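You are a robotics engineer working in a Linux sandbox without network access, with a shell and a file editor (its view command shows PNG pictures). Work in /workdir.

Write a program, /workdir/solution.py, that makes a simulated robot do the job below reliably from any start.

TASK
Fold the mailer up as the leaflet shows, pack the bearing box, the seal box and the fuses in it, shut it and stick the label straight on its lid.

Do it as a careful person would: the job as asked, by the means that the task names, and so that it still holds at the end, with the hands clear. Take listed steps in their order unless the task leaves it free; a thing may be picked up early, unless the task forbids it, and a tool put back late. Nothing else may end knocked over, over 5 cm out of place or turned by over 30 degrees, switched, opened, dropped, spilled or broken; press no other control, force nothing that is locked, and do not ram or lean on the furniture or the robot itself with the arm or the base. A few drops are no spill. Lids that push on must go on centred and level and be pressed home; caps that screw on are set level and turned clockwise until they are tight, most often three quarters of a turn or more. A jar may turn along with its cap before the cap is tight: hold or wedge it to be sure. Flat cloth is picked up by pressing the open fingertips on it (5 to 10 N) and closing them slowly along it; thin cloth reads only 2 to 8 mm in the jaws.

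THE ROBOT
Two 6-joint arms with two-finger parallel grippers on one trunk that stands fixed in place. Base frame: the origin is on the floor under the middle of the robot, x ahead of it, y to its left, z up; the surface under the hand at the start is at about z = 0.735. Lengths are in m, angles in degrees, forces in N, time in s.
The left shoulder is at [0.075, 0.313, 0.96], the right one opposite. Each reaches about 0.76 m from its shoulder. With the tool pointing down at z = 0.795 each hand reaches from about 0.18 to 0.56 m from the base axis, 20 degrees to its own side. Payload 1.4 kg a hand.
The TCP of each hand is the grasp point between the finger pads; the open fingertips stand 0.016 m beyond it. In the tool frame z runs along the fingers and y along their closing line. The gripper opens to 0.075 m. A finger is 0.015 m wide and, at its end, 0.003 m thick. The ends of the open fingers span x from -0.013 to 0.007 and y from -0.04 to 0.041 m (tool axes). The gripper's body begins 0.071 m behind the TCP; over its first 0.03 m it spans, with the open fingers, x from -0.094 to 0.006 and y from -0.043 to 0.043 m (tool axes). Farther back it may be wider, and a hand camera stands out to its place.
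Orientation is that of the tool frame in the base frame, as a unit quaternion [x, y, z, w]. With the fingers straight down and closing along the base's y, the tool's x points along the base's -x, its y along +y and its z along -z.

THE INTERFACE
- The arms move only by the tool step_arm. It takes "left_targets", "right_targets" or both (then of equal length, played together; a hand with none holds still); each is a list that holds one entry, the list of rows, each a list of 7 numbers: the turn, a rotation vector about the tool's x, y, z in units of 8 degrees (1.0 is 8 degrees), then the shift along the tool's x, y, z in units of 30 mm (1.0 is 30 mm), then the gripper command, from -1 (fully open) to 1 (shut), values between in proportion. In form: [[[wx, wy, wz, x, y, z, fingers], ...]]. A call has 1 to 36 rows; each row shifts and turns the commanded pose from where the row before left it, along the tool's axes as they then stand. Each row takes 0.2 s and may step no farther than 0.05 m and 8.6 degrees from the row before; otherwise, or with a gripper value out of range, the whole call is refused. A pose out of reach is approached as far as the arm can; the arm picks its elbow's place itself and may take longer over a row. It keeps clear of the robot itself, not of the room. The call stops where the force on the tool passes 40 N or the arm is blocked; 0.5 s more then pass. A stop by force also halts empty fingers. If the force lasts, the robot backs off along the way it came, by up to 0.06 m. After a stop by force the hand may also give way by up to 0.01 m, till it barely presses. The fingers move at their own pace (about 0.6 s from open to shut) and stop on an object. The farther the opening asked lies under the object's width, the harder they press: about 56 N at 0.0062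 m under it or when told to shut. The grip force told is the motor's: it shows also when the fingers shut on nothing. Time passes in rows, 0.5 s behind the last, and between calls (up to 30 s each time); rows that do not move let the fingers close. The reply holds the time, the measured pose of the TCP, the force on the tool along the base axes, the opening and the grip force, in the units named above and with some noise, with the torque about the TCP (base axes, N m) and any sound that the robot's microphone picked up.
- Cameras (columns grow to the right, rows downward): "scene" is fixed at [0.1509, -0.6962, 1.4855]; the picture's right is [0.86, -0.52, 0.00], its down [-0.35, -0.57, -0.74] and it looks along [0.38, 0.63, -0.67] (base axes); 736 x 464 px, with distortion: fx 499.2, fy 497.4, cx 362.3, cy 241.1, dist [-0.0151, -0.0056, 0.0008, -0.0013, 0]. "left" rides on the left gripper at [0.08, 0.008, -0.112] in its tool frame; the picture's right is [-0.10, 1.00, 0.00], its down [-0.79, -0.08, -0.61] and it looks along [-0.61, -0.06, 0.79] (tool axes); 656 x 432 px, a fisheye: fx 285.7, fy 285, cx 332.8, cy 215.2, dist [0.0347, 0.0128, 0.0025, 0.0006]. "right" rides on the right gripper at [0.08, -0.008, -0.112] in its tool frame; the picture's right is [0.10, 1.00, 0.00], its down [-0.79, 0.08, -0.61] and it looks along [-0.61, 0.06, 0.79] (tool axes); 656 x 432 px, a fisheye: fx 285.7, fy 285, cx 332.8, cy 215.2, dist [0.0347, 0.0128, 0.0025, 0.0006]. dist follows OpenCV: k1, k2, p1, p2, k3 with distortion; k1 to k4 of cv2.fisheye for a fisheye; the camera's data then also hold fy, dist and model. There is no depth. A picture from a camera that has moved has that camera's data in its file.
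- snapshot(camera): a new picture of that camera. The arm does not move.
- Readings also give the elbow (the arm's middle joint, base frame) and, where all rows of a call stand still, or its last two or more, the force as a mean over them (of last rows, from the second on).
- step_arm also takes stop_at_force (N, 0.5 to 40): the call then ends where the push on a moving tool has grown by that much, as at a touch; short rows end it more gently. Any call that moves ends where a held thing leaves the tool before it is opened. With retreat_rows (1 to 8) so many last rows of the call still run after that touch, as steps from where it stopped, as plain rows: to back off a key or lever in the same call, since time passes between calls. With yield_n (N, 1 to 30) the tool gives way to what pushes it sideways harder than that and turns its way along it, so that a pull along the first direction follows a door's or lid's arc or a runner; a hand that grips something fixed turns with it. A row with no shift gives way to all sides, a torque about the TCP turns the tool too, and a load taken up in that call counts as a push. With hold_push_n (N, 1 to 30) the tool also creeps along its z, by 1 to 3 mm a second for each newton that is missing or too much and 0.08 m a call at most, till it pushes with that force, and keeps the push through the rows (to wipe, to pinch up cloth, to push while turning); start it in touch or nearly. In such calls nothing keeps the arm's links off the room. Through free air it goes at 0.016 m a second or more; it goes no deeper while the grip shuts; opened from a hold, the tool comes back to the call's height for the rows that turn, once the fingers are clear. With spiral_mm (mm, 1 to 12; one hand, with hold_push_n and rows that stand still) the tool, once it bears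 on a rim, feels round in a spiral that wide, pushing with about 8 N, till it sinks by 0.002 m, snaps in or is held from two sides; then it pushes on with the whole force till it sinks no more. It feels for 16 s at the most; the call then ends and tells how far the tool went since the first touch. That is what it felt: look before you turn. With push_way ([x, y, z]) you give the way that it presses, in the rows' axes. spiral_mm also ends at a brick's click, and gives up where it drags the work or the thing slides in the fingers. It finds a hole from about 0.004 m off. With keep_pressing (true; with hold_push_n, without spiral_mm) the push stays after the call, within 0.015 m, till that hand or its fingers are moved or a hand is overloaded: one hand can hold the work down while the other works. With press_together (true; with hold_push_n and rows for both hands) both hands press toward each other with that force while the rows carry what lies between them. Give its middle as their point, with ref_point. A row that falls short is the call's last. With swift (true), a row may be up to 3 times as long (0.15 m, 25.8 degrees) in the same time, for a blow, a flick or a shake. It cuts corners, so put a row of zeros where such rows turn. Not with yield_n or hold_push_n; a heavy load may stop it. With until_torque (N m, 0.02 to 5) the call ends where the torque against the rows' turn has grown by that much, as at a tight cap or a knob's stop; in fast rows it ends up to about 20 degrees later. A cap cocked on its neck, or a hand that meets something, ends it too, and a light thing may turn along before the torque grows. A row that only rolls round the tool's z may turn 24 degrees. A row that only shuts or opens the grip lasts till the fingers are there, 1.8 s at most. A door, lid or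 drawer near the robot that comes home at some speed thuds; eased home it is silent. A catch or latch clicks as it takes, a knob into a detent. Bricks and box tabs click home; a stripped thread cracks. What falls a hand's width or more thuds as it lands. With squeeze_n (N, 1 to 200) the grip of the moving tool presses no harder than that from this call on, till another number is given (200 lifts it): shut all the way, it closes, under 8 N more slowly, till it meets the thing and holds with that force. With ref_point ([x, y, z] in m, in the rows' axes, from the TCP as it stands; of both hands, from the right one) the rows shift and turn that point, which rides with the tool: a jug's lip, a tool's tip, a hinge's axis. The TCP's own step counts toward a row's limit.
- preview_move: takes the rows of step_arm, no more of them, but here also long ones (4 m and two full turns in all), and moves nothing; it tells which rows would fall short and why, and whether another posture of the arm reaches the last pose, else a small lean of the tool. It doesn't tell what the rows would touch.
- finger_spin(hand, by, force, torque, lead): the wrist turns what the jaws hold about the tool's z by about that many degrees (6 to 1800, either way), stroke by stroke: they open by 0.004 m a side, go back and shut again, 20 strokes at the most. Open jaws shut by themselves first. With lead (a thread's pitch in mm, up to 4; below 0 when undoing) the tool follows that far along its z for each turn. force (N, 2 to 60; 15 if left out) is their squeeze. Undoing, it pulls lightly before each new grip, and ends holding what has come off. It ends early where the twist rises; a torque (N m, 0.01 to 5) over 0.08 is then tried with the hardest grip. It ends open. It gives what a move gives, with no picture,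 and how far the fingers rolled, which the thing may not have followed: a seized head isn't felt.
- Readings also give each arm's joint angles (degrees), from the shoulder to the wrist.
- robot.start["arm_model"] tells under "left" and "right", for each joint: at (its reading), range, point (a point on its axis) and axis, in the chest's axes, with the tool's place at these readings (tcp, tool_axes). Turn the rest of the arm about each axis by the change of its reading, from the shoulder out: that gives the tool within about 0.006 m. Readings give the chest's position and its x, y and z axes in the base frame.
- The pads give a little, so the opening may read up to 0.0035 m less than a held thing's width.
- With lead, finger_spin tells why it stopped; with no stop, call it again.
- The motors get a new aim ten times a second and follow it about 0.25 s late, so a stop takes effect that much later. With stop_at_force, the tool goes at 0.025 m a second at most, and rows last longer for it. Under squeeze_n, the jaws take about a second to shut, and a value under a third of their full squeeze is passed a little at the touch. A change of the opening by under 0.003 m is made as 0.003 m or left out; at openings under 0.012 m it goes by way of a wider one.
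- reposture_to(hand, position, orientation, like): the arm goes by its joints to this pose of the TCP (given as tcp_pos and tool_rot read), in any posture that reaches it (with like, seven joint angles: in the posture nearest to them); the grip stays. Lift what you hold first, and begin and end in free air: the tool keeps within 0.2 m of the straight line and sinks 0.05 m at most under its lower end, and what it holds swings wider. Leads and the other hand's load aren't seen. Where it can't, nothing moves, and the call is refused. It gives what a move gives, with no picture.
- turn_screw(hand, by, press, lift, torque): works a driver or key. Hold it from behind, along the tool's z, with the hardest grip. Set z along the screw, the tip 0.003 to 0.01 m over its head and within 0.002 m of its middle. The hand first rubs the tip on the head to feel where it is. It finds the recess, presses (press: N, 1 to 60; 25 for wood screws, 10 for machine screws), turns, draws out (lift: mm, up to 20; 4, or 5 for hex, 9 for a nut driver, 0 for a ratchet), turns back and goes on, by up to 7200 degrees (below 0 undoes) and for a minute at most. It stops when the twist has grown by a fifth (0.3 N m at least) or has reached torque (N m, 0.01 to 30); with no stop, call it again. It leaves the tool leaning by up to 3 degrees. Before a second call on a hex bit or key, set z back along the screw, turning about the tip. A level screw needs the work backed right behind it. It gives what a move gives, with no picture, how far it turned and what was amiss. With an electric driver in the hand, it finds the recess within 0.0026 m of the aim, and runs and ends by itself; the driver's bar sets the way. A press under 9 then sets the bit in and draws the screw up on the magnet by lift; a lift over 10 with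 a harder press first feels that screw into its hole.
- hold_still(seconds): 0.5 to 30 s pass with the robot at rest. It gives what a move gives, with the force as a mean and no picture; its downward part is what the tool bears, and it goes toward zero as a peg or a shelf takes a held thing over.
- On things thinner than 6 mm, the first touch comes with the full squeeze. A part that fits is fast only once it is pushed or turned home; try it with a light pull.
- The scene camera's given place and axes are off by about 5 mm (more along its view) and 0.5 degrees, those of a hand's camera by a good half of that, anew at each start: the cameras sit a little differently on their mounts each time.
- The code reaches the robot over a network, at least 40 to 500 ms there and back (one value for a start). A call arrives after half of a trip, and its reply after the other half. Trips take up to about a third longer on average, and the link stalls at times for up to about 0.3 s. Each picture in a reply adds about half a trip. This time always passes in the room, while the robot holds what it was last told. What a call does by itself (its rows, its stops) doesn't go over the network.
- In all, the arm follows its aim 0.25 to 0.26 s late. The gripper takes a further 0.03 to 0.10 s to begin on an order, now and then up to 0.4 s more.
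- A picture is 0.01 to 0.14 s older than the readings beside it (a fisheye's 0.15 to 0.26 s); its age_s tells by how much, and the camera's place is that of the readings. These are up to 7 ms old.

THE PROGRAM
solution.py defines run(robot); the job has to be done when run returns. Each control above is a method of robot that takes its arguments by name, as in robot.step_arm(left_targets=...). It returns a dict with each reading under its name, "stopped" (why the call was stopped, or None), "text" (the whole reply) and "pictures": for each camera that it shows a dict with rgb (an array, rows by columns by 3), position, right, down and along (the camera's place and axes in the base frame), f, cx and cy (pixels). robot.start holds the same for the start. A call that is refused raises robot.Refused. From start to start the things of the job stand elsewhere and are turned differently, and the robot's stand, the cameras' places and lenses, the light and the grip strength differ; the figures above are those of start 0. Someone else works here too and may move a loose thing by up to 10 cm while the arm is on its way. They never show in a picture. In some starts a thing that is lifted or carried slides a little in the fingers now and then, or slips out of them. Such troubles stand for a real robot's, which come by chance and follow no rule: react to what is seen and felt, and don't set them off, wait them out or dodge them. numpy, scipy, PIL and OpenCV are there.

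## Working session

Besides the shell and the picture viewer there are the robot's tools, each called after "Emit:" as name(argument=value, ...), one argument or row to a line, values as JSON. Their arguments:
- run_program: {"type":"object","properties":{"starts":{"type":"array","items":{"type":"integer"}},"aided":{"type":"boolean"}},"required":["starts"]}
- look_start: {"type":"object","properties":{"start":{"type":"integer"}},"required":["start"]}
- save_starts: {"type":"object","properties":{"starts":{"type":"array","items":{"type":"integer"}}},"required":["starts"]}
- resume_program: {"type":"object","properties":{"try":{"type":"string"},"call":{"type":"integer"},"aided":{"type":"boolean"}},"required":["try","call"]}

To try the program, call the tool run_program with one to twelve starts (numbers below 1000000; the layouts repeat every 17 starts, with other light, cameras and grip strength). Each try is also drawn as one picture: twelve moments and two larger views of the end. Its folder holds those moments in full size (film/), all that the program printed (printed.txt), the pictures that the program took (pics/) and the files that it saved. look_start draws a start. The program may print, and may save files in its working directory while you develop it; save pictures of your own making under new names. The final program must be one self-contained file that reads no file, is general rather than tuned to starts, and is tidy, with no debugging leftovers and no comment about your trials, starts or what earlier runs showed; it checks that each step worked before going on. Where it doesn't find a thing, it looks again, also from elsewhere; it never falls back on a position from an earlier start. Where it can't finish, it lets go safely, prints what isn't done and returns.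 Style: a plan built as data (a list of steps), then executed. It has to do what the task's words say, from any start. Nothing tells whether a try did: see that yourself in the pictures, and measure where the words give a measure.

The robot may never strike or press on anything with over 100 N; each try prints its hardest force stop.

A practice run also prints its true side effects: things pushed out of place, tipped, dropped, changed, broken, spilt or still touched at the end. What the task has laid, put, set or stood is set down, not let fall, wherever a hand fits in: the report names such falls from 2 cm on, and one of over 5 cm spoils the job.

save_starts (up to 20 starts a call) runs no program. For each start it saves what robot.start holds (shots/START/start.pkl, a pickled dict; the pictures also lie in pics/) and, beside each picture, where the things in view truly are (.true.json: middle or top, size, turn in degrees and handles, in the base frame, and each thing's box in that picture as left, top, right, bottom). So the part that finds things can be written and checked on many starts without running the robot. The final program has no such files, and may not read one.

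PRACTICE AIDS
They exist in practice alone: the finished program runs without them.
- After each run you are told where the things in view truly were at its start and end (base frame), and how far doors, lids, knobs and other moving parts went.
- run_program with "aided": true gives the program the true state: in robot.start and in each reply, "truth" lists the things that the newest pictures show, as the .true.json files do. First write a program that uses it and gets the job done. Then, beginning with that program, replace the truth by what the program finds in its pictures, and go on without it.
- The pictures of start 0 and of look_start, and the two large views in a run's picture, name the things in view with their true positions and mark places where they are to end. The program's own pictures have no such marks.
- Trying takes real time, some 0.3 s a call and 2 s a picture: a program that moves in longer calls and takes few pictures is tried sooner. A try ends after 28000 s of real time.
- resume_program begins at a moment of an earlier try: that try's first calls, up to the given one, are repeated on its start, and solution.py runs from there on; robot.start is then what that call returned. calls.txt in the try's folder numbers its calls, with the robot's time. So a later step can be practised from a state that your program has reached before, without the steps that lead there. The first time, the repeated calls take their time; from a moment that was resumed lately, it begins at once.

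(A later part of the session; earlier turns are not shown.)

Emit:
resume_program(
  try="026_start0",
  call=23,
  aided=true,
)

```text
start 0: the program ran to its end; ended at 147 s after 39 calls; force stops 0; side effects: pk mailer is still touched; picture: runs/032_start0/film.png
truly, at the start (base frame, m): mailer middle [0.364, -0.08, 0.736], turned -92.0 degrees; bearing box middle [0.63, 0.273, 0.753], turned 65.0 degrees; mailer inside top [0.368, -0.08, 0.738], turned -92.0 degrees; seal box middle [0.562, 0.324, 0.758], turned 54.0 degrees; fuses middle [0.493, 0.375, 0.755], turned 64.0 degrees; label middle [0.409, -0.417, 0.81], turned -79.0 degrees; mailer front wall middle [0.279, -0.077, 0.736], turned to 0.0 degrees (shut 90.0, open 0.0); mailer right front ear middle [0.276, -0.192, 0.736], turned to -0.0 degrees (shut 90.0, open 0.0); mailer right outer wall middle [0.36, -0.202, 0.736], turned to -0.0 degrees (shut 90.0, open 0.0); mailer right wall top middle [0.358, -0.235, 0.736], turned to 0.0 degrees (shut 90.0, open 0.0); mailer back wall middle [0.449, -0.083, 0.736], turned to -0.0 degrees (shut 90.0, open 0.0); mailer right inner wall middle [0.357, -0.267, 0.736], turned to 0.0 degrees (shut 90.0, open 0.0); mailer right back ear middle [0.444, -0.198, 0.736], turned to 0.0 degrees (shut 90.0, open 0.0); mailer left front ear middle [0.283, 0.038, 0.736], turned to -0.0 degrees (shut 90.0, open 0.0); mailer left outer wall middle [0.368, 0.042, 0.736], turned to -0.0 degrees (shut 90.0, open 0.0); mailer left wall top middle [0.369, 0.075, 0.736], turned to 0.0 degrees (shut 90.0, open 0.0)
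truly, at the end (base frame, m): mailer middle [0.366, -0.081, 0.736], turned -93.0 degrees; bearing box middle [0.63, 0.273, 0.753], turned 65.0 degrees; mailer inside top [0.37, -0.081, 0.738], turned -93.0 degrees; seal box middle [0.562, 0.324, 0.758], turned 54.0 degrees; fuses middle [0.493, 0.375, 0.755], turned 64.0 degrees; label middle [0.409, -0.417, 0.81], turned -79.0 degrees; mailer right outer wall middle [0.359, -0.203, 0.737], turned to 0.2 degrees (shut 90.0, open 0.0); mailer right wall top middle [0.357, -0.236, 0.737], turned to -0.0 degrees (shut 90.0, open 0.0); mailer right front ear middle [0.295, -0.192, 0.763], turned to -12.4 degrees (shut 90.0, open 0.0); mailer right back ear middle [0.444, -0.2, 0.737], turned to 0.2 degrees (shut 90.0, open 0.0); mailer left front ear middle [0.336, 0.013, 0.767], turned to 83.9 degrees (shut 90.0, open 0.0); mailer right inner wall middle [0.356, -0.267, 0.737], turned to -0.0 degrees (shut 90.0, open 0.0); mailer front wall middle [0.306, -0.078, 0.765], turned to 83.5 degrees (shut 90.0, open 0.0); mailer back wall middle [0.451, -0.086, 0.736], turned to 0.0 degrees (shut 90.0, open 0.0); mailer left outer wall middle [0.372, 0.041, 0.736], turned to -0.0 degrees (shut 90.0, open 0.0); mailer left wall top middle [0.374, 0.074, 0.737], turned to 6.3 degrees (shut 90.0, open 0.0)
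truly, parts that move: mailer front wall turns from 90 (shut) to 0 (open) degrees: 0 at the start, 0 to 86.8 on the way, 83.5 at the end; mailer right front ear turns from 90 (shut) to 0 (open) degrees: -0 at the start, -12.5 to -0 on the way, -12.4 at the end; mailer right outer wall turns from 90 (shut) to 0 (open) degrees: -0 at the start, -0 to 0.2 on the way, 0.2 at the end; mailer right wall top turns from 90 (shut) to 0 (open) degrees: 0 at the start, 0 to 0 on the way, -0 at the end; mailer back wall turns from 90 (shut) to 0 (open) degrees: -0 at the start, -0 to -0 on the way, 0 at the end; mailer right inner wall turns from 90 (shut) to 0 (open) degrees: 0 at the start, 0 to 0 on the way, -0 at the end; mailer right back ear turns from 90 (shut) to 0 (open) degrees: 0 at the start, 0 to 0.2 on the way, 0.2 at the end; mailer left front ear turns from 90 (shut) to 0 (open) degrees: -0 at the start, -12.5 to 154.8 on the way, 83.9 at the end
[7] pinch left wall top |-2 d-1.7 z-0.3 w63.0 N12 g7 |-2 d-1.5 z-1.2 w63.0 N22 g7 |41 d-0.7 z0.1 w61.2 N17 g0 |41 d-0.7 z0.3 w60.8 N17 g0 fw=75 lfe=-12 liw=-1 lwt=5 rfe=-12 M[0 2 2] 0 t0
[9] snap fw=75 lfe=-12 liw=-1 lwt=5 rfe=-12
[13] ear gripped l[-43 115 38] d[0 -1 2] F[0.2 -0.2 -1. ] w2.5 fw=87 lfe=31 liw=-1 lwt=5 rfe=-12 M[0 0 2] -1 t0
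[14] ear l[-46 62 38] d[1 0 2] F[0.1 -0.2 -1.7] w2.5 fw=87 lfe=155 lwt=5 rfe=-12 M[0 0 1] -1 t0
[19] snap fw=86 lfe=84 lwt=5 rfe=-12 M[0 0 2] -1 t0
[25] (55, 90) g0 l[-19 47 91] d[-4 -8 1] F[-0.2 0.1 0. ] fw=86 lfe=84 lwt=6 rfe=-12
[26] (42, 62) g0 l[-24 49 53] d[-9 7 -9] F[-0. 0.1 -1. ] w68.8 fw=86 lfe=84 liw=27 lwt=6 rfe=-12
[27] (48, 40) g0 l[-25 67 27] d[-10 19 -13] F[0.4 -0.3 -2.3] w68.8 fw=86 lfe=84 liw=27 lwt=6 rfe=-12
[28] (62, 26) g0 l[-25 87 14] d[-10 25 -12] F[-0. 0.2 -0.5] w58.7 fw=86 lfe=84 liw=27 lwt=6 rfe=-12
[29] (74, 20) g0 l[-22 97 12] d[-7 23 -8] F[0.6 -0. -2.2] fw=86 lfe=69 liw=27 lwt=6 rfe=-12
[30] (80, 18) g0 l[-13 89 17] d[2 9 -1] F[-0.1 -0.4 -0.8] fw=85 lfe=66 liw=27 lwt=6 rfe=-12
[31] (90, 18) g56 l[-14 89 20] d[1 -1 2] F[0.4 -0.5 -2. ] w2.2 fw=84 lfe=90 liw=27 lwt=6 rfe=-12
[32] (90, 18) g56 l[-13 89 20] d[2 -1 2] F[0.4 -0.5 -2. ] w2.2 fw=84 lfe=90 liw=27 lwt=6 rfe=-12
[33] (90, 18) g56 l[-13 89 20] d[2 -1 2] F[0.4 -0.5 -2. ] w2.2 fw=84 lfe=90 liw=27 lwt=6 rfe=-12
[34] snap fw=84 lfe=90 liw=27 lwt=6 rfe=-12
[35] open l[-15 87 20] d[0 -3 2] F[0.8 -0.4 -2.7] fw=84 lfe=84 liw=27 lwt=6 rfe=-12
[39] snap fw=84 lfe=84 lwt=6 rfe=-12
```

```bash
cd /workdir && ls && ls src dev && wc -l src/* dev/*
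```

```text
dev
mk.sh
pics
runs
shots
solution.py
src
start0
tmp
dev:
cal1.py
cal2.py
cal3.py
dry.py
e1.py
e10.py
e11.py
e2.py
e3.py
e4.py
e5.py
e6.py
e7.py
e8.py
e9.py
env.py
fit0.py
fit1.py
kp.py
lab.py
lab2.py
lib0.py
mont.py
ov.py
prim.py
t.py
top.py
util.py

src:
a_geom.py
b_arm.py
c_mailer.py
d_room.py
e_motion.py
f_bench.py
   95 src/a_geom.py
   89 src/b_arm.py
   69 src/c_mailer.py
  104 src/d_room.py
  142 src/e_motion.py
   46 src/f_bench.py
   43 dev/cal1.py
   37 dev/cal2.py
   41 dev/cal3.py
   32 dev/dry.py
   27 dev/e1.py
    5 dev/e10.py
    7 dev/e11.py
   25 dev/e2.py
   22 dev/e3.py
   19 dev/e4.py
   24 dev/e5.py
   14 dev/e6.py
   13 dev/e7.py
   18 dev/e8.py
   27 dev/e9.py
    7 dev/env.py
   55 dev/fit0.py
   12 dev/fit1.py
   12 dev/kp.py
   80 dev/lab.py
   59 dev/lab2.py
   96 dev/lib0.py
   13 dev/mont.py
   12 dev/ov.py
   79 dev/prim.py
    9 dev/t.py
   13 dev/top.py
   41 dev/util.py
 1387 total
```

```bash
cd /workdir && cat src/a_geom.py src/b_arm.py src/c_mailer.py
```

```text
from collections import namedtuple
from functools import cached_property

import cv2
import numpy as np
from scipy.spatial.distance import cdist
from scipy.spatial.transform import Rotation

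HANDS = ("left", "right")
SIDE = {"left": 1, "right": -1}
OTHER = {"left": "right", "right": "left"}


# ---------------------------------------------------------------- geometry

def unit(v):
    v = np.asarray(v, float)
    return v / np.linalg.norm(v, axis=-1, keepdims=True)


def rot(vector):
    return cv2.Rodrigues(np.asarray(vector, float))[0]


def rotvec(R):
    return Rotation.from_matrix(R).as_rotvec() if R[0, 0] + R[1, 1] + R[2, 2] < 0 else _small_rotvec(R)


def _small_rotvec(R):
    v = 0.5 * np.array([R[2, 1] - R[1, 2], R[0, 2] - R[2, 0], R[1, 0] - R[0, 1]])
    s = np.sqrt(v @ v)
    return v if s < 1e-9 else v * np.arctan2(s, 0.5 * (R[0, 0] + R[1, 1] + R[2, 2] - 1)) / s


def rot_x(degrees):
    return rot([np.radians(degrees), 0, 0])


def rot_y(degrees):
    return rot([0, np.radians(degrees), 0])


def rot_z(degrees):
    return rot([0, 0, np.radians(degrees)])


def sind(degrees):
    return np.sin(np.radians(degrees))


def cosd(degrees):
    return np.cos(np.radians(degrees))


def pose(R=np.eye(3), p=(0, 0, 0)):
    T = np.eye(4)
    T[:3, :3], T[:3, 3] = R, p
    return T


def shift(x, y, z):
    return pose(p=(x, y, z))


def nudge(six):
    """A pose from a rotation vector and a shift."""
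    return pose(rot(six[:3]), six[3:])


def inverse(T):
    return pose(T[:3, :3].T, -T[:3, :3].T @ T[:3, 3])


def carry(T, points):
    return np.asarray(points, float) @ T[:3, :3].T + T[:3, 3]


def between(A, B, t):
    return pose(A[:3, :3] @ rot(t * rotvec(A[:3, :3].T @ B[:3, :3])), A[:3, 3] + t * (B[:3, 3] - A[:3, 3]))


def apart(A, B):
    """Distance and angle in degrees between two poses."""
    return np.linalg.norm(A[:3, 3] - B[:3, 3]), np.degrees(np.linalg.norm(rotvec(A[:3, :3].T @ B[:3, :3])))


def axes(z, x):
    """The orientation with this z axis and its x axis nearest to the given one."""
    z = unit(z)
    x = unit(x - z * np.dot(x, z))
    return np.column_stack([x, np.cross(z, x), z])


DOWN = np.diag([-1.0, 1.0, -1.0])


# ---------------------------------------------------------------- the arms

JOINTS = [0, 1, 3, 4, 5, 6]
TIP = shift(0, 0, 16)
FULL_OPENING = 75.0
LINK_MASSES = np.array([1.4, 1.0, 0.47, 0.4, 0.75])
JOINT_FLEX = np.radians([0, 0.04, 0.0, 0.29, 0.26, 0])
JOINT_PLAY = np.radians([0, 0, 0, 0.09, 0.07, 0])
JOINT_BACKLASH = np.radians([0.13, 0.02, 0, 0.01, 0.02, 0.02])
JOINT_LAG = np.radians([0.14, 0.35, 0.2, 0.32, 0.27, 0.22])
JOINT_STIFFNESS = 1000 * np.array([80, 80, 80, 10.5, 10, 10])
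LOAD_FLEX = np.radians([0.035, 0.035, 0.035, 0.28, 0.28, 0.28]) / 1000
READY_POSTURE = np.radians([25, 35, 80, 55, 90, 0])
# The errors of an arm: joint offsets, then turn and shift of its camera, then of its base.
ERROR_MEAN = np.r_[np.zeros(12), np.radians([0, -0.9, 0]), 0, 0, 0]
ERROR_SPREAD = np.r_[np.radians([0.6, 0.5, 0.5, 4, 3, 4]), [0.005] * 3, [2.2] * 3,
                     np.radians([0.3, 0.4, 0.1]), 14, 8, 6]


def cross(a, b):
    return a[..., [1, 2, 0]] * b[..., [2, 0, 1]] - a[..., [2, 0, 1]] * b[..., [1, 2, 0]]


class Arm:
    """Kinematics of one arm, as its motors read it and as it truly stands."""

    def __init__(self, start, name):
        model = start["arm_model"][name]
        chest = pose(np.array(start["chest axes"]).T, 1000 * np.array(start["chest position"]))
        self.name = name
        self.at = np.radians(model["at"])[JOINTS]
        self.limits = np.radians(model["range"])[JOINTS]
        self.points = carry(chest, 1000 * np.array(model["point"])[JOINTS])
        self.axes = unit(np.array(model["axis"])[JOINTS] @ chest[:3, :3].T)
        tool = chest @ pose(np.array(model["tool_axes"]).T, 1000 * np.array(model["tcp"]))
        self.tool = pose(Rotation.from_matrix(tool[:3, :3]).as_matrix(), tool[:3, 3]) @ TIP
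        self.errors = ERROR_MEAN.copy()

    def chain(self, q):
        """The fingertip pose, the joint axes and points on them at these joint angles."""
        R, t = np.eye(3), np.zeros(3)
        joint_axes, points = np.empty((6, 3)), np.empty((6, 3))
        for i in range(6):
            joint_axes[i], points[i] = R @ self.axes[i], R @ self.points[i] + t
            R = R @ rot(self.axes[i] * (q[i] - self.at[i]))
            t = points[i] - R @ self.points[i]
        return pose(R, t) @ self.tool, joint_axes, points

    def sag(self, q):
        T, joint_axes, p = self.chain(q)
        centres = np.array([(p[1] + p[2]) / 2, (p[2] + p[3]) / 2, (p[3] + p[4]) / 2, p[5], carry(T, [-44, 0, -101])])
        moments = np.array([LINK_MASSES[max(j - 1, 0):] @ (centres[max(j - 1, 0):] - p[j]) for j in range(6)])
        torque = 0.00981 * (joint_axes[:, 1] * moments[:, 0] - joint_axes[:, 0] * moments[:, 1])
        return JOINT_FLEX * torque + JOINT_PLAY * np.tanh(torque / 0.05)

    def base(self, errors):
        foot = pose(p=self.points[0])
        return foot @ nudge(errors[12:]) @ inverse(foot)

    def true_pose(self, q):
        return self.base(self.errors) @ self.chain(q + self.errors[:6] + self.sag(q))[0]

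    def _solve(self, T, q, low, high, rounds):
        for _ in range(rounds):
            F, joint_axes, points = self.chain(q)
            miss = np.concatenate([T[:3, 3] - F[:3, 3], 200 * rotvec(T[:3, :3] @ F[:3, :3].T)])
            if miss @ miss < 1e-4:
                break
            J = np.hstack([cross(joint_axes, F[:3, 3] - points), 200 * joint_axes]).T
            step = np.linalg.solve(J.T @ J + 30 * np.eye(6), J.T @ miss)
            q = np.clip(q + step * min(1, 0.4 / np.abs(step).max()), low, high)
        return q, np.sqrt(miss @ miss)

    def read_angles(self, T, q):
        """The joint angles at which the motors read this fingertip pose."""
        return self._solve(T, q, -np.pi, np.pi, 8)[0]

    def angles_for(self, T, q, margin=2.5, rounds=25):
        """Joint readings near q that truly put the fingertips at T, and by how much they miss."""
        goal = inverse(self.base(self.errors)) @ T
        low, high = self.limits[:, 0] + np.radians(margin), self.limits[:, 1] - np.radians(margin)
        low[2] = max(low[2], np.radians(18 + margin))
        for _ in range(2):
            extra = self.errors[:6] + self.sag(q)
            q, miss = self._solve(goal, q + extra, low + extra, high + extra, rounds)
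            q = q - extra
        return q, miss


# ---------------------------------------------------------------- the mailer
# Its frame lies on the table under the middle of the base: u runs to the lid, v to the left.

CARD = 3.0
Panel = namedtuple("Panel", "parent hinge outward corners")


def both_sides(half):
    return half + [(u, -v) for u, v in reversed(half)]


def cut_blank():
    panels = {
        "base": Panel(None, (0, 0), (1, 0), both_sides([(56.5, 93.3), (-56.5, 93.3)])),
        "front wall": Panel("base", (-56.5, 0), (-1, 0), both_sides([(-56.5, 89.85), (-114.7, 89.85)])),
        "back wall": Panel("base", (56.5, 0), (1, 0), both_sides([(114.4, 89.85), (56.5, 89.85)])),
        "lid": Panel("back wall", (114.4, 0), (1, 0), both_sides([(224.2, 82.1), (114.4, 82.1)])),
        "tuck flap": Panel("lid", (224.2, 0), (1, 0), both_sides(
            [(277.5, 56), (274.5, 67), (266.5, 74.7), (255.5, 77.6), (224.2, 77.6)])),
    }
    ear = [(113, 89.85), (111.5, 116.7), (98.2, 142.6), (64, 142.6), (60, 139), (60, 89.85)]
    wing = [(218.4, 82.1), (203.2, 131.6), (164.5, 131.6), (141.3, 117.2), (129.2, 106.3), (121.1, 95.3), (117, 82.1)]
    for side, sign in SIDE.items():
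        for name, parent, corners in (
                ("front ear", "front wall", [(-u, v) for u, v in reversed(ear)]),
                ("back ear", "back wall", ear),
                ("lid wing", "lid", wing),
                ("outer wall", "base", [(58, 93.3), (58, 151.35), (-58, 151.35), (-58, 93.3)]),
                ("wall top", side + " outer wall", [(54.5, 151.35), (54.5, 158.1), (-54.5, 158.1), (-54.5, 151.35)]),
                ("inner wall", side + " wall top", [(54.3, 158.1), (51, 215.2), (-51, 215.2), (-54.3, 158.1)])):
            mirrored = [(u, sign * v) for u, v in corners][::sign]
            panels[f"{side} {name}"] = Panel(parent, (0, mirrored[0][1]), (0, sign), mirrored)
    return panels


PANELS = cut_blank()
CREASES = [name for name in PANELS if name != "base"]


def crease_line(name):
    """A point of a crease and the axis round which it folds up, in the flat blank."""
    panel = PANELS[name]
    return np.array([*panel.hinge, CARD / 2]), np.array([panel.outward[1], -panel.outward[0], 0.0])


class Mailer:
    """Where the mailer stands and how far each crease is folded, in degrees."""

    def __init__(self, frame, folds=None):
        self.frame = frame
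        self.folds = {**dict.fromkeys(CREASES, 0.0), **(folds or {})}

    def folded(self, folds):
        return Mailer(self.frame, {**self.folds, **folds})

    @cached_property
    def panels(self):
        """For each panel, the pose that takes its points from the flat blank to the room."""
        poses = {"base": self.frame}
        for name in CREASES:
            point, axis = crease_line(name)
            R = rot(axis * np.radians(self.folds[name]))
            poses[name] = poses[PANELS[name].parent] @ pose(R, point - R @ point)
        return poses

    def solids(self):
        return {name: Solid(T, PANELS[name].corners, CARD) for name, T in self.panels.items()}
```

```bash
cd /workdir && cat src/d_room.py src/e_motion.py src/f_bench.py
```

```text
# ---------------------------------------------------------------- keeping clear of things

Solid = namedtuple("Solid", "pose corners height")


def block(T, length, width, height):
    """A box that stands on the origin of T."""
    return Solid(T, both_sides([(length / 2, width / 2), (-length / 2, width / 2)]), height)


def finger_balls():
    balls = []
    for back, flare, radius in ((2, 5, 1.5), (8, 11, 2.2), (15, 18, 3), (23, 26, 4), (32, 36, 5.3),
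                                (42, 50, 7), (53, 80, 9), (66, 104, 11)):
        for x in np.linspace(6 - radius, radius - flare, int(np.ceil((6 + flare) / (5 + 1.5 * radius)))):
            balls.append((x, radius, -back, radius))
    return np.array(balls)


FINGER_BALLS = finger_balls()
PALM_BALLS = np.array(
    [(x, y, -89, 11) for x in np.linspace(-88, -4, 5) for y in np.linspace(-34, 34, 4)]
    + [(-44, 0, -back, 31) for back in (118, 140, 165)]
    + [(x, 0, -131, 11) for x in (0, 20, 40, 60)] + [(85, 0, -133, 22), (-80, 0, -120, 17)])


def hand_balls(T, opening):
    """Balls (centre, radius) that fill a hand whose fingertips are at T."""
    finger = FINGER_BALLS + [0, opening / 2, 0, 0]
    balls = np.vstack([finger, finger * [1, -1, 1, 1], PALM_BALLS])
    return np.column_stack([carry(T, balls[:, :3]), balls[:, 3]])


def arm_balls(arm, q, opening):
    T, joint_axes, (_, shoulder, elbow, wrist, knuckle, _) = arm.chain(q + arm.errors[:6])
    forearm = elbow + rot(joint_axes[2] * np.radians(-35)) @ unit(wrist - elbow) * 80
    links = np.array([(*(shoulder + t * (elbow - shoulder)), 48) for t in (0.25, 0.5, 0.75, 1)]
                     + [(*(forearm + t * (wrist - forearm)), 40) for t in (0, 0.25, 0.5, 0.75, 1)]
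                     + [(*knuckle, 40), (*(knuckle + 37 * SIDE[arm.name] * joint_axes[4]), 39),
                        (*carry(T, [-44, 0, -195]), 36)])
    base = arm.base(arm.errors)
    links[:, :3] = carry(base, links[:, :3])
    return np.vstack([hand_balls(base @ T, opening), links])


def ball_gap(a, b):
    return (cdist(a[:, :3], b[:, :3]) - a[:, 3:] - b[:, 3]).min()


class Obstacles:
    def __init__(self, solids):
        self.names = list(solids)
        self.planes = np.zeros((len(solids), 12, 4))
        for planes, (T, corners, height) in zip(self.planes, solids.values()):
            corners = np.array(corners, float)
            normals = unit((np.roll(corners, -1, 0) - corners)[:, ::-1] * [1, -1])
            sides = np.column_stack([normals, np.zeros(len(corners)), -(normals * corners).sum(1)])
            planes[:] = np.vstack([[0, 0, -1, 0], [0, 0, 1, -height], np.resize(sides, (10, 4))]) @ inverse(T)

    def gaps(self, balls):
        """How far the balls stay from each solid."""
        beyond = self.planes[..., :3] @ balls[:, :3].T + self.planes[..., 3:]
        over, beside = beyond[:, :2].max(1), beyond[:, 2:].max(1)
        distance = np.hypot(over.clip(0), beside.clip(0)) + np.maximum(over, beside).clip(None, 0)
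        return (distance - balls[:, 3]).min(1)


def find_route(arm, begin, end, opening, obstacles, other_arm):
    """Postures that lead from begin to end, clear of the obstacles and the other arm; None if there are none."""
    def survey(q):
        balls = arm_balls(arm, q, opening)
        return balls[0, :3], np.append(obstacles.gaps(balls), ball_gap(balls, other_arm) - 15)

    ends = [survey(begin), survey(end)]

    def clear(a, b):
        count = 2 + int(np.degrees(np.abs(b - a)) @ [8, 8, 7, 5, 4, 2] / 20)
        for t in sorted(np.arange(1, count + 1) / count, key=lambda t: t * 7.3 % 1):
            tip, gaps = survey(a + t * (b - a))
            needed = np.min([np.minimum(g - 2 + 0.2 * np.linalg.norm(tip - p), 22) for p, g in ends], axis=0)
            if (gaps < needed).any():
                return False
        return True

    def near(q, by):
        return arm.angles_for(shift(*by) @ arm.true_pose(q), q, rounds=6)[0]

    if clear(begin, end):
        return [end]
    chance = np.random.default_rng(0)
    exits, entries = [begin], [end]
    for turn in range(120):
        for origin, own, others in ((begin, exits, entries), (end, entries, exits)):
            by = [0, 0, 50 + 50 * turn] if turn < 3 else chance.normal([-30, 70 * SIDE[arm.name], 110], [70, 90, 60])
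            via = near(origin if turn < 10 else origin + chance.random() * (others[0] - origin), by)
            if clear(origin, via):
                own.append(via)
                for other in others:
                    if clear(via, other):
                        middle = [via] if other is others[0] else [via, other]
                        return (middle if own is exits else middle[::-1]) + [end]
    return None


# ---------------------------------------------------------------- moving the hands

NO_FORCE = np.zeros(3)


class Trouble(Exception):
    """A step did not go as it should."""


class Aim(namedtuple("Aim", "pose opening force pad", defaults=(NO_FORCE, 0))):
    """Where a hand is to be and how it is to push. The pad that pushes lies on side -1 or 1 of the tool's y."""

    @property
    def point(self):
        return carry(self.pose, [0, self.pad * self.opening / 2, 0])

    def moved(self, by):
        return self._replace(pose=shift(*by) @ self.pose)

    def toward(self, goal, t):
        return Aim(between(self.pose, goal.pose, t), *(a + t * (b - a) for a, b in zip(self[1:], goal[1:])))


def aim_in(frame, R, point, opening, force=NO_FORCE, pad=0):
    return Aim(frame @ pose(R, point) @ shift(0, -pad * opening / 2, 0), opening, frame[:3, :3] @ force, pad)


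class Hands:
    """Moves the fingertips to true places. The joints are soft, so a push is made by aiming beyond the place."""

    def __init__(self, robot):
        self.robot = robot
        self.reply = robot.start
        self.arms = {hand: Arm(robot.start, hand) for hand in HANDS}
        self.command, self.angles, self.led, self.aims = {}, {}, {}, {}
        self.heading = {hand: np.zeros(6) for hand in HANDS}
        for hand in HANDS:
            self.take_readings(hand)

    def read_pose(self, hand):
        R = Rotation.from_quat(self.reply[hand + "_tool_rot"]).as_matrix()
        return pose(R, 1000 * np.array(self.reply[hand + "_tcp_pos"])) @ TIP

    def read_angles(self, hand):
        return self.arms[hand].read_angles(self.read_pose(hand), np.radians(self.reply[hand + "_joint angles"])[JOINTS])

    def opening(self, hand):
        return 1000 * self.reply[hand + "_grip_width"]

    def take_readings(self, hand):
        self.command[hand], self.angles[hand] = self.read_pose(hand), self.read_angles(hand)
        opening = self.aims[hand].opening if hand in self.aims else self.opening(hand)
        self.aims[hand] = Aim(self.arms[hand].true_pose(self.angles[hand]), opening)

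    def state(self, hand):
        """Where the hand truly is and how it pushes."""
        arm, q, aim = self.arms[hand], self.read_angles(hand), self.aims[hand]
        torque = JOINT_STIFFNESS * (arm.read_angles(self.command[hand], q) - q - JOINT_LAG * self.heading[hand])
        weight = 1 / (JOINT_STIFFNESS * JOINT_LAG)
        force = np.linalg.lstsq(self.levers(hand, q, aim) * weight[:, None], torque * weight, rcond=None)[0]
        return Aim(arm.true_pose(q - self.give(hand, torque)), self.opening(hand), force, aim.pad)

    def levers(self, hand, q, aim):
        T, joint_axes, points = self.arms[hand].chain(q)
        return cross(joint_axes, aim._replace(pose=T).point - points)

    def give(self, hand, torque):
        """How far the links stay behind their motors."""
        return LOAD_FLEX * torque + JOINT_BACKLASH * np.clip(self.heading[hand] + torque / 400, -1, 1)

    def lead(self, hand, q, aim):
        """The pose to command for this aim. A push is eased where the arm would count as blocked."""
        arm, torque = self.arms[hand], self.levers(hand, q, aim) @ aim.force
        for share in 0.96 ** np.arange(40):
            self.led[hand] = (q + JOINT_LAG * self.heading[hand] + share * torque / JOINT_STIFFNESS
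                              + self.give(hand, share * torque))
            command = arm.chain(self.led[hand])[0]
            distance, angle = apart(command, arm.chain(q)[0])
            if distance < min(24 + 4.9 * share * np.linalg.norm(aim.force), 135) and angle < 24:
                break
        return command

    def row(self, hand, q, aim):
        self.heading[hand] = np.clip(self.heading[hand] + (q - self.angles[hand]) / np.radians(0.1), -1, 1)
        command = self.lead(hand, q, aim)
        step = TIP @ inverse(self.command[hand]) @ command @ inverse(TIP)
        turn, slide = np.degrees(rotvec(step[:3, :3])), step[:3, 3]
        share = 1 / max(1, np.linalg.norm(turn) / 8.4, np.linalg.norm(slide) / 48)
        self.command[hand] = self.command[hand] @ inverse(TIP) @ nudge(share * np.r_[np.radians(turn), slide]) @ TIP
        self.angles[hand], self.aims[hand] = q, aim
        return np.r_[share * turn / 8, share * slide / 30, np.clip(1 - 2 * aim.opening / FULL_OPENING, -1, 1)].tolist()

    def play(self, tracks, **options):
        """Runs lists of (joint angles, aim), one entry for each row."""
        for first in range(0, max(map(len, tracks.values())), 36):
            count = min(36, max(map(len, tracks.values())) - first)
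            rows = {hand + "_targets": [[self.row(hand, *track[min(first + i, len(track) - 1)]) for i in range(count)]]
                    for hand, track in tracks.items()}
            self.reply = self.robot.step_arm(**rows, **options)
            if self.reply["stopped"] or "out of reach" in self.reply["text"]:
                for hand in HANDS:
                    if self.reply["stopped"] or hand + " hand out of reach" in self.reply["text"]:
                        self.take_readings(hand)
                raise Trouble(self.reply["stopped"] or "a place was out of reach")

    def move(self, pace=10, squeeze=None, **ways):
        """Leads each hand straight through its aims, by about pace mm a row; two hands keep in step."""
        ways = {hand: way if isinstance(way, list) else [way] for hand, way in ways.items()}
        tracks = {hand: [(self.angles[hand], self.aims[hand])] for hand in ways}
        for leg in range(max(map(len, ways.values()))):
            ends = {hand: (tracks[hand][-1][1], way[min(leg, len(way) - 1)]) for hand, way in ways.items()}
            count = int(np.ceil(max(max(*np.divide(apart(a.pose, b.pose), (pace, min(pace, 6))), 0.5,
                                        np.linalg.norm(a.force - b.force) / 4, abs(a.opening - b.opening) / (1.5 * pace))
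                                    for a, b in ends.values())))
            for hand, (begin, end) in ends.items():
                for i in range(1, count + 1):
                    aim = begin.toward(end, i / count)
                    q, miss = self.arms[hand].angles_for(aim.pose, tracks[hand][-1][0])
                    if miss > 8:
                        raise Trouble(f"the {hand} hand cannot reach its aim")
                    tracks[hand].append((q, aim))
        self.play({hand: track[1:] for hand, track in tracks.items()}, **({"squeeze_n": squeeze} if squeeze else {}))

    def swing(self, **routes):
        """Leads each hand by its joints along a route: (list of joint angles, aim at its end)."""
        tracks = {}
        for hand, (postures, goal) in routes.items():
            arm, tracks[hand] = self.arms[hand], []
            for a, b in zip([self.angles[hand], *postures], postures):
                distance, angle = apart(arm.chain(a)[0], arm.chain(b)[0])
                count = int(np.ceil(max(distance / 36, angle / 7, np.degrees(np.abs(b - a).max()) / 7, 0.5)))
                shares = np.cumsum([0.5] + [1] * (count - 1) + [0.4, 0.1])
                tracks[hand] += [(a + (b - a) * share / shares[-1], goal) for share in shares]
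        self.play(tracks)

    def grip(self, hand, opening, squeeze=None):
        self.move(squeeze=squeeze, **{hand: [self.aims[hand]._replace(opening=opening)] * 3})

    def wait(self, seconds):
        self.reply = self.robot.hold_still(seconds=seconds)


# ---------------------------------------------------------------- the bench

TABLE = 735.0
ROBOT_SOLIDS = {"table": block(shift(600, 0, TABLE - 50), 1200, 3000, 50),
                "platform": block(shift(0, 0, 845), 290, 820, 55),
                "column": block(shift(-40, 0, 890), 200, 260, 900)}


def tool(hand, yaw=0, out=0, back=0):
    """Fingers down and turned inward by yaw; the hand then leans out to its own side and back to the robot."""
    return rot_y(-back) @ rot_x(-SIDE[hand] * out) @ rot_z(-SIDE[hand] * yaw) @ DOWN


class Bench:
    """The hands and what is known of the things before them."""

    def __init__(self, robot):
        self.robot = robot
        self.hands = Hands(robot)
        self.solids = dict(ROBOT_SOLIDS)
        self.mailer = None

    def obstacles(self):
        return Obstacles({**self.solids, **(self.mailer.solids() if self.mailer else {})})

    def balls(self, hand):
        return arm_balls(self.hands.arms[hand], self.hands.angles[hand], self.hands.aims[hand].opening)

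    def posture(self, hand, T):
        return self.hands.arms[hand].angles_for(T, READY_POSTURE * [-SIDE[hand], 1, 1, 1, 1, 1])

    def go(self, hand, aim):
        """Takes a hand through free air to this aim."""
        hands = self.hands
        end, miss = self.posture(hand, aim.pose)
        opening = max(aim.opening, hands.aims[hand].opening)
        route = miss < 8 and find_route(hands.arms[hand], hands.angles[hand], end, opening,
                                        self.obstacles(), self.balls(OTHER[hand]))
        if not route:
            raise Trouble(f"the {hand} hand finds no way to its aim")
        hands.swing(**{hand: (route, aim)})

    def aim(self, R, point, opening, force=NO_FORCE, pad=0):
        return aim_in(self.mailer.frame, R, point, opening, force, pad)
```

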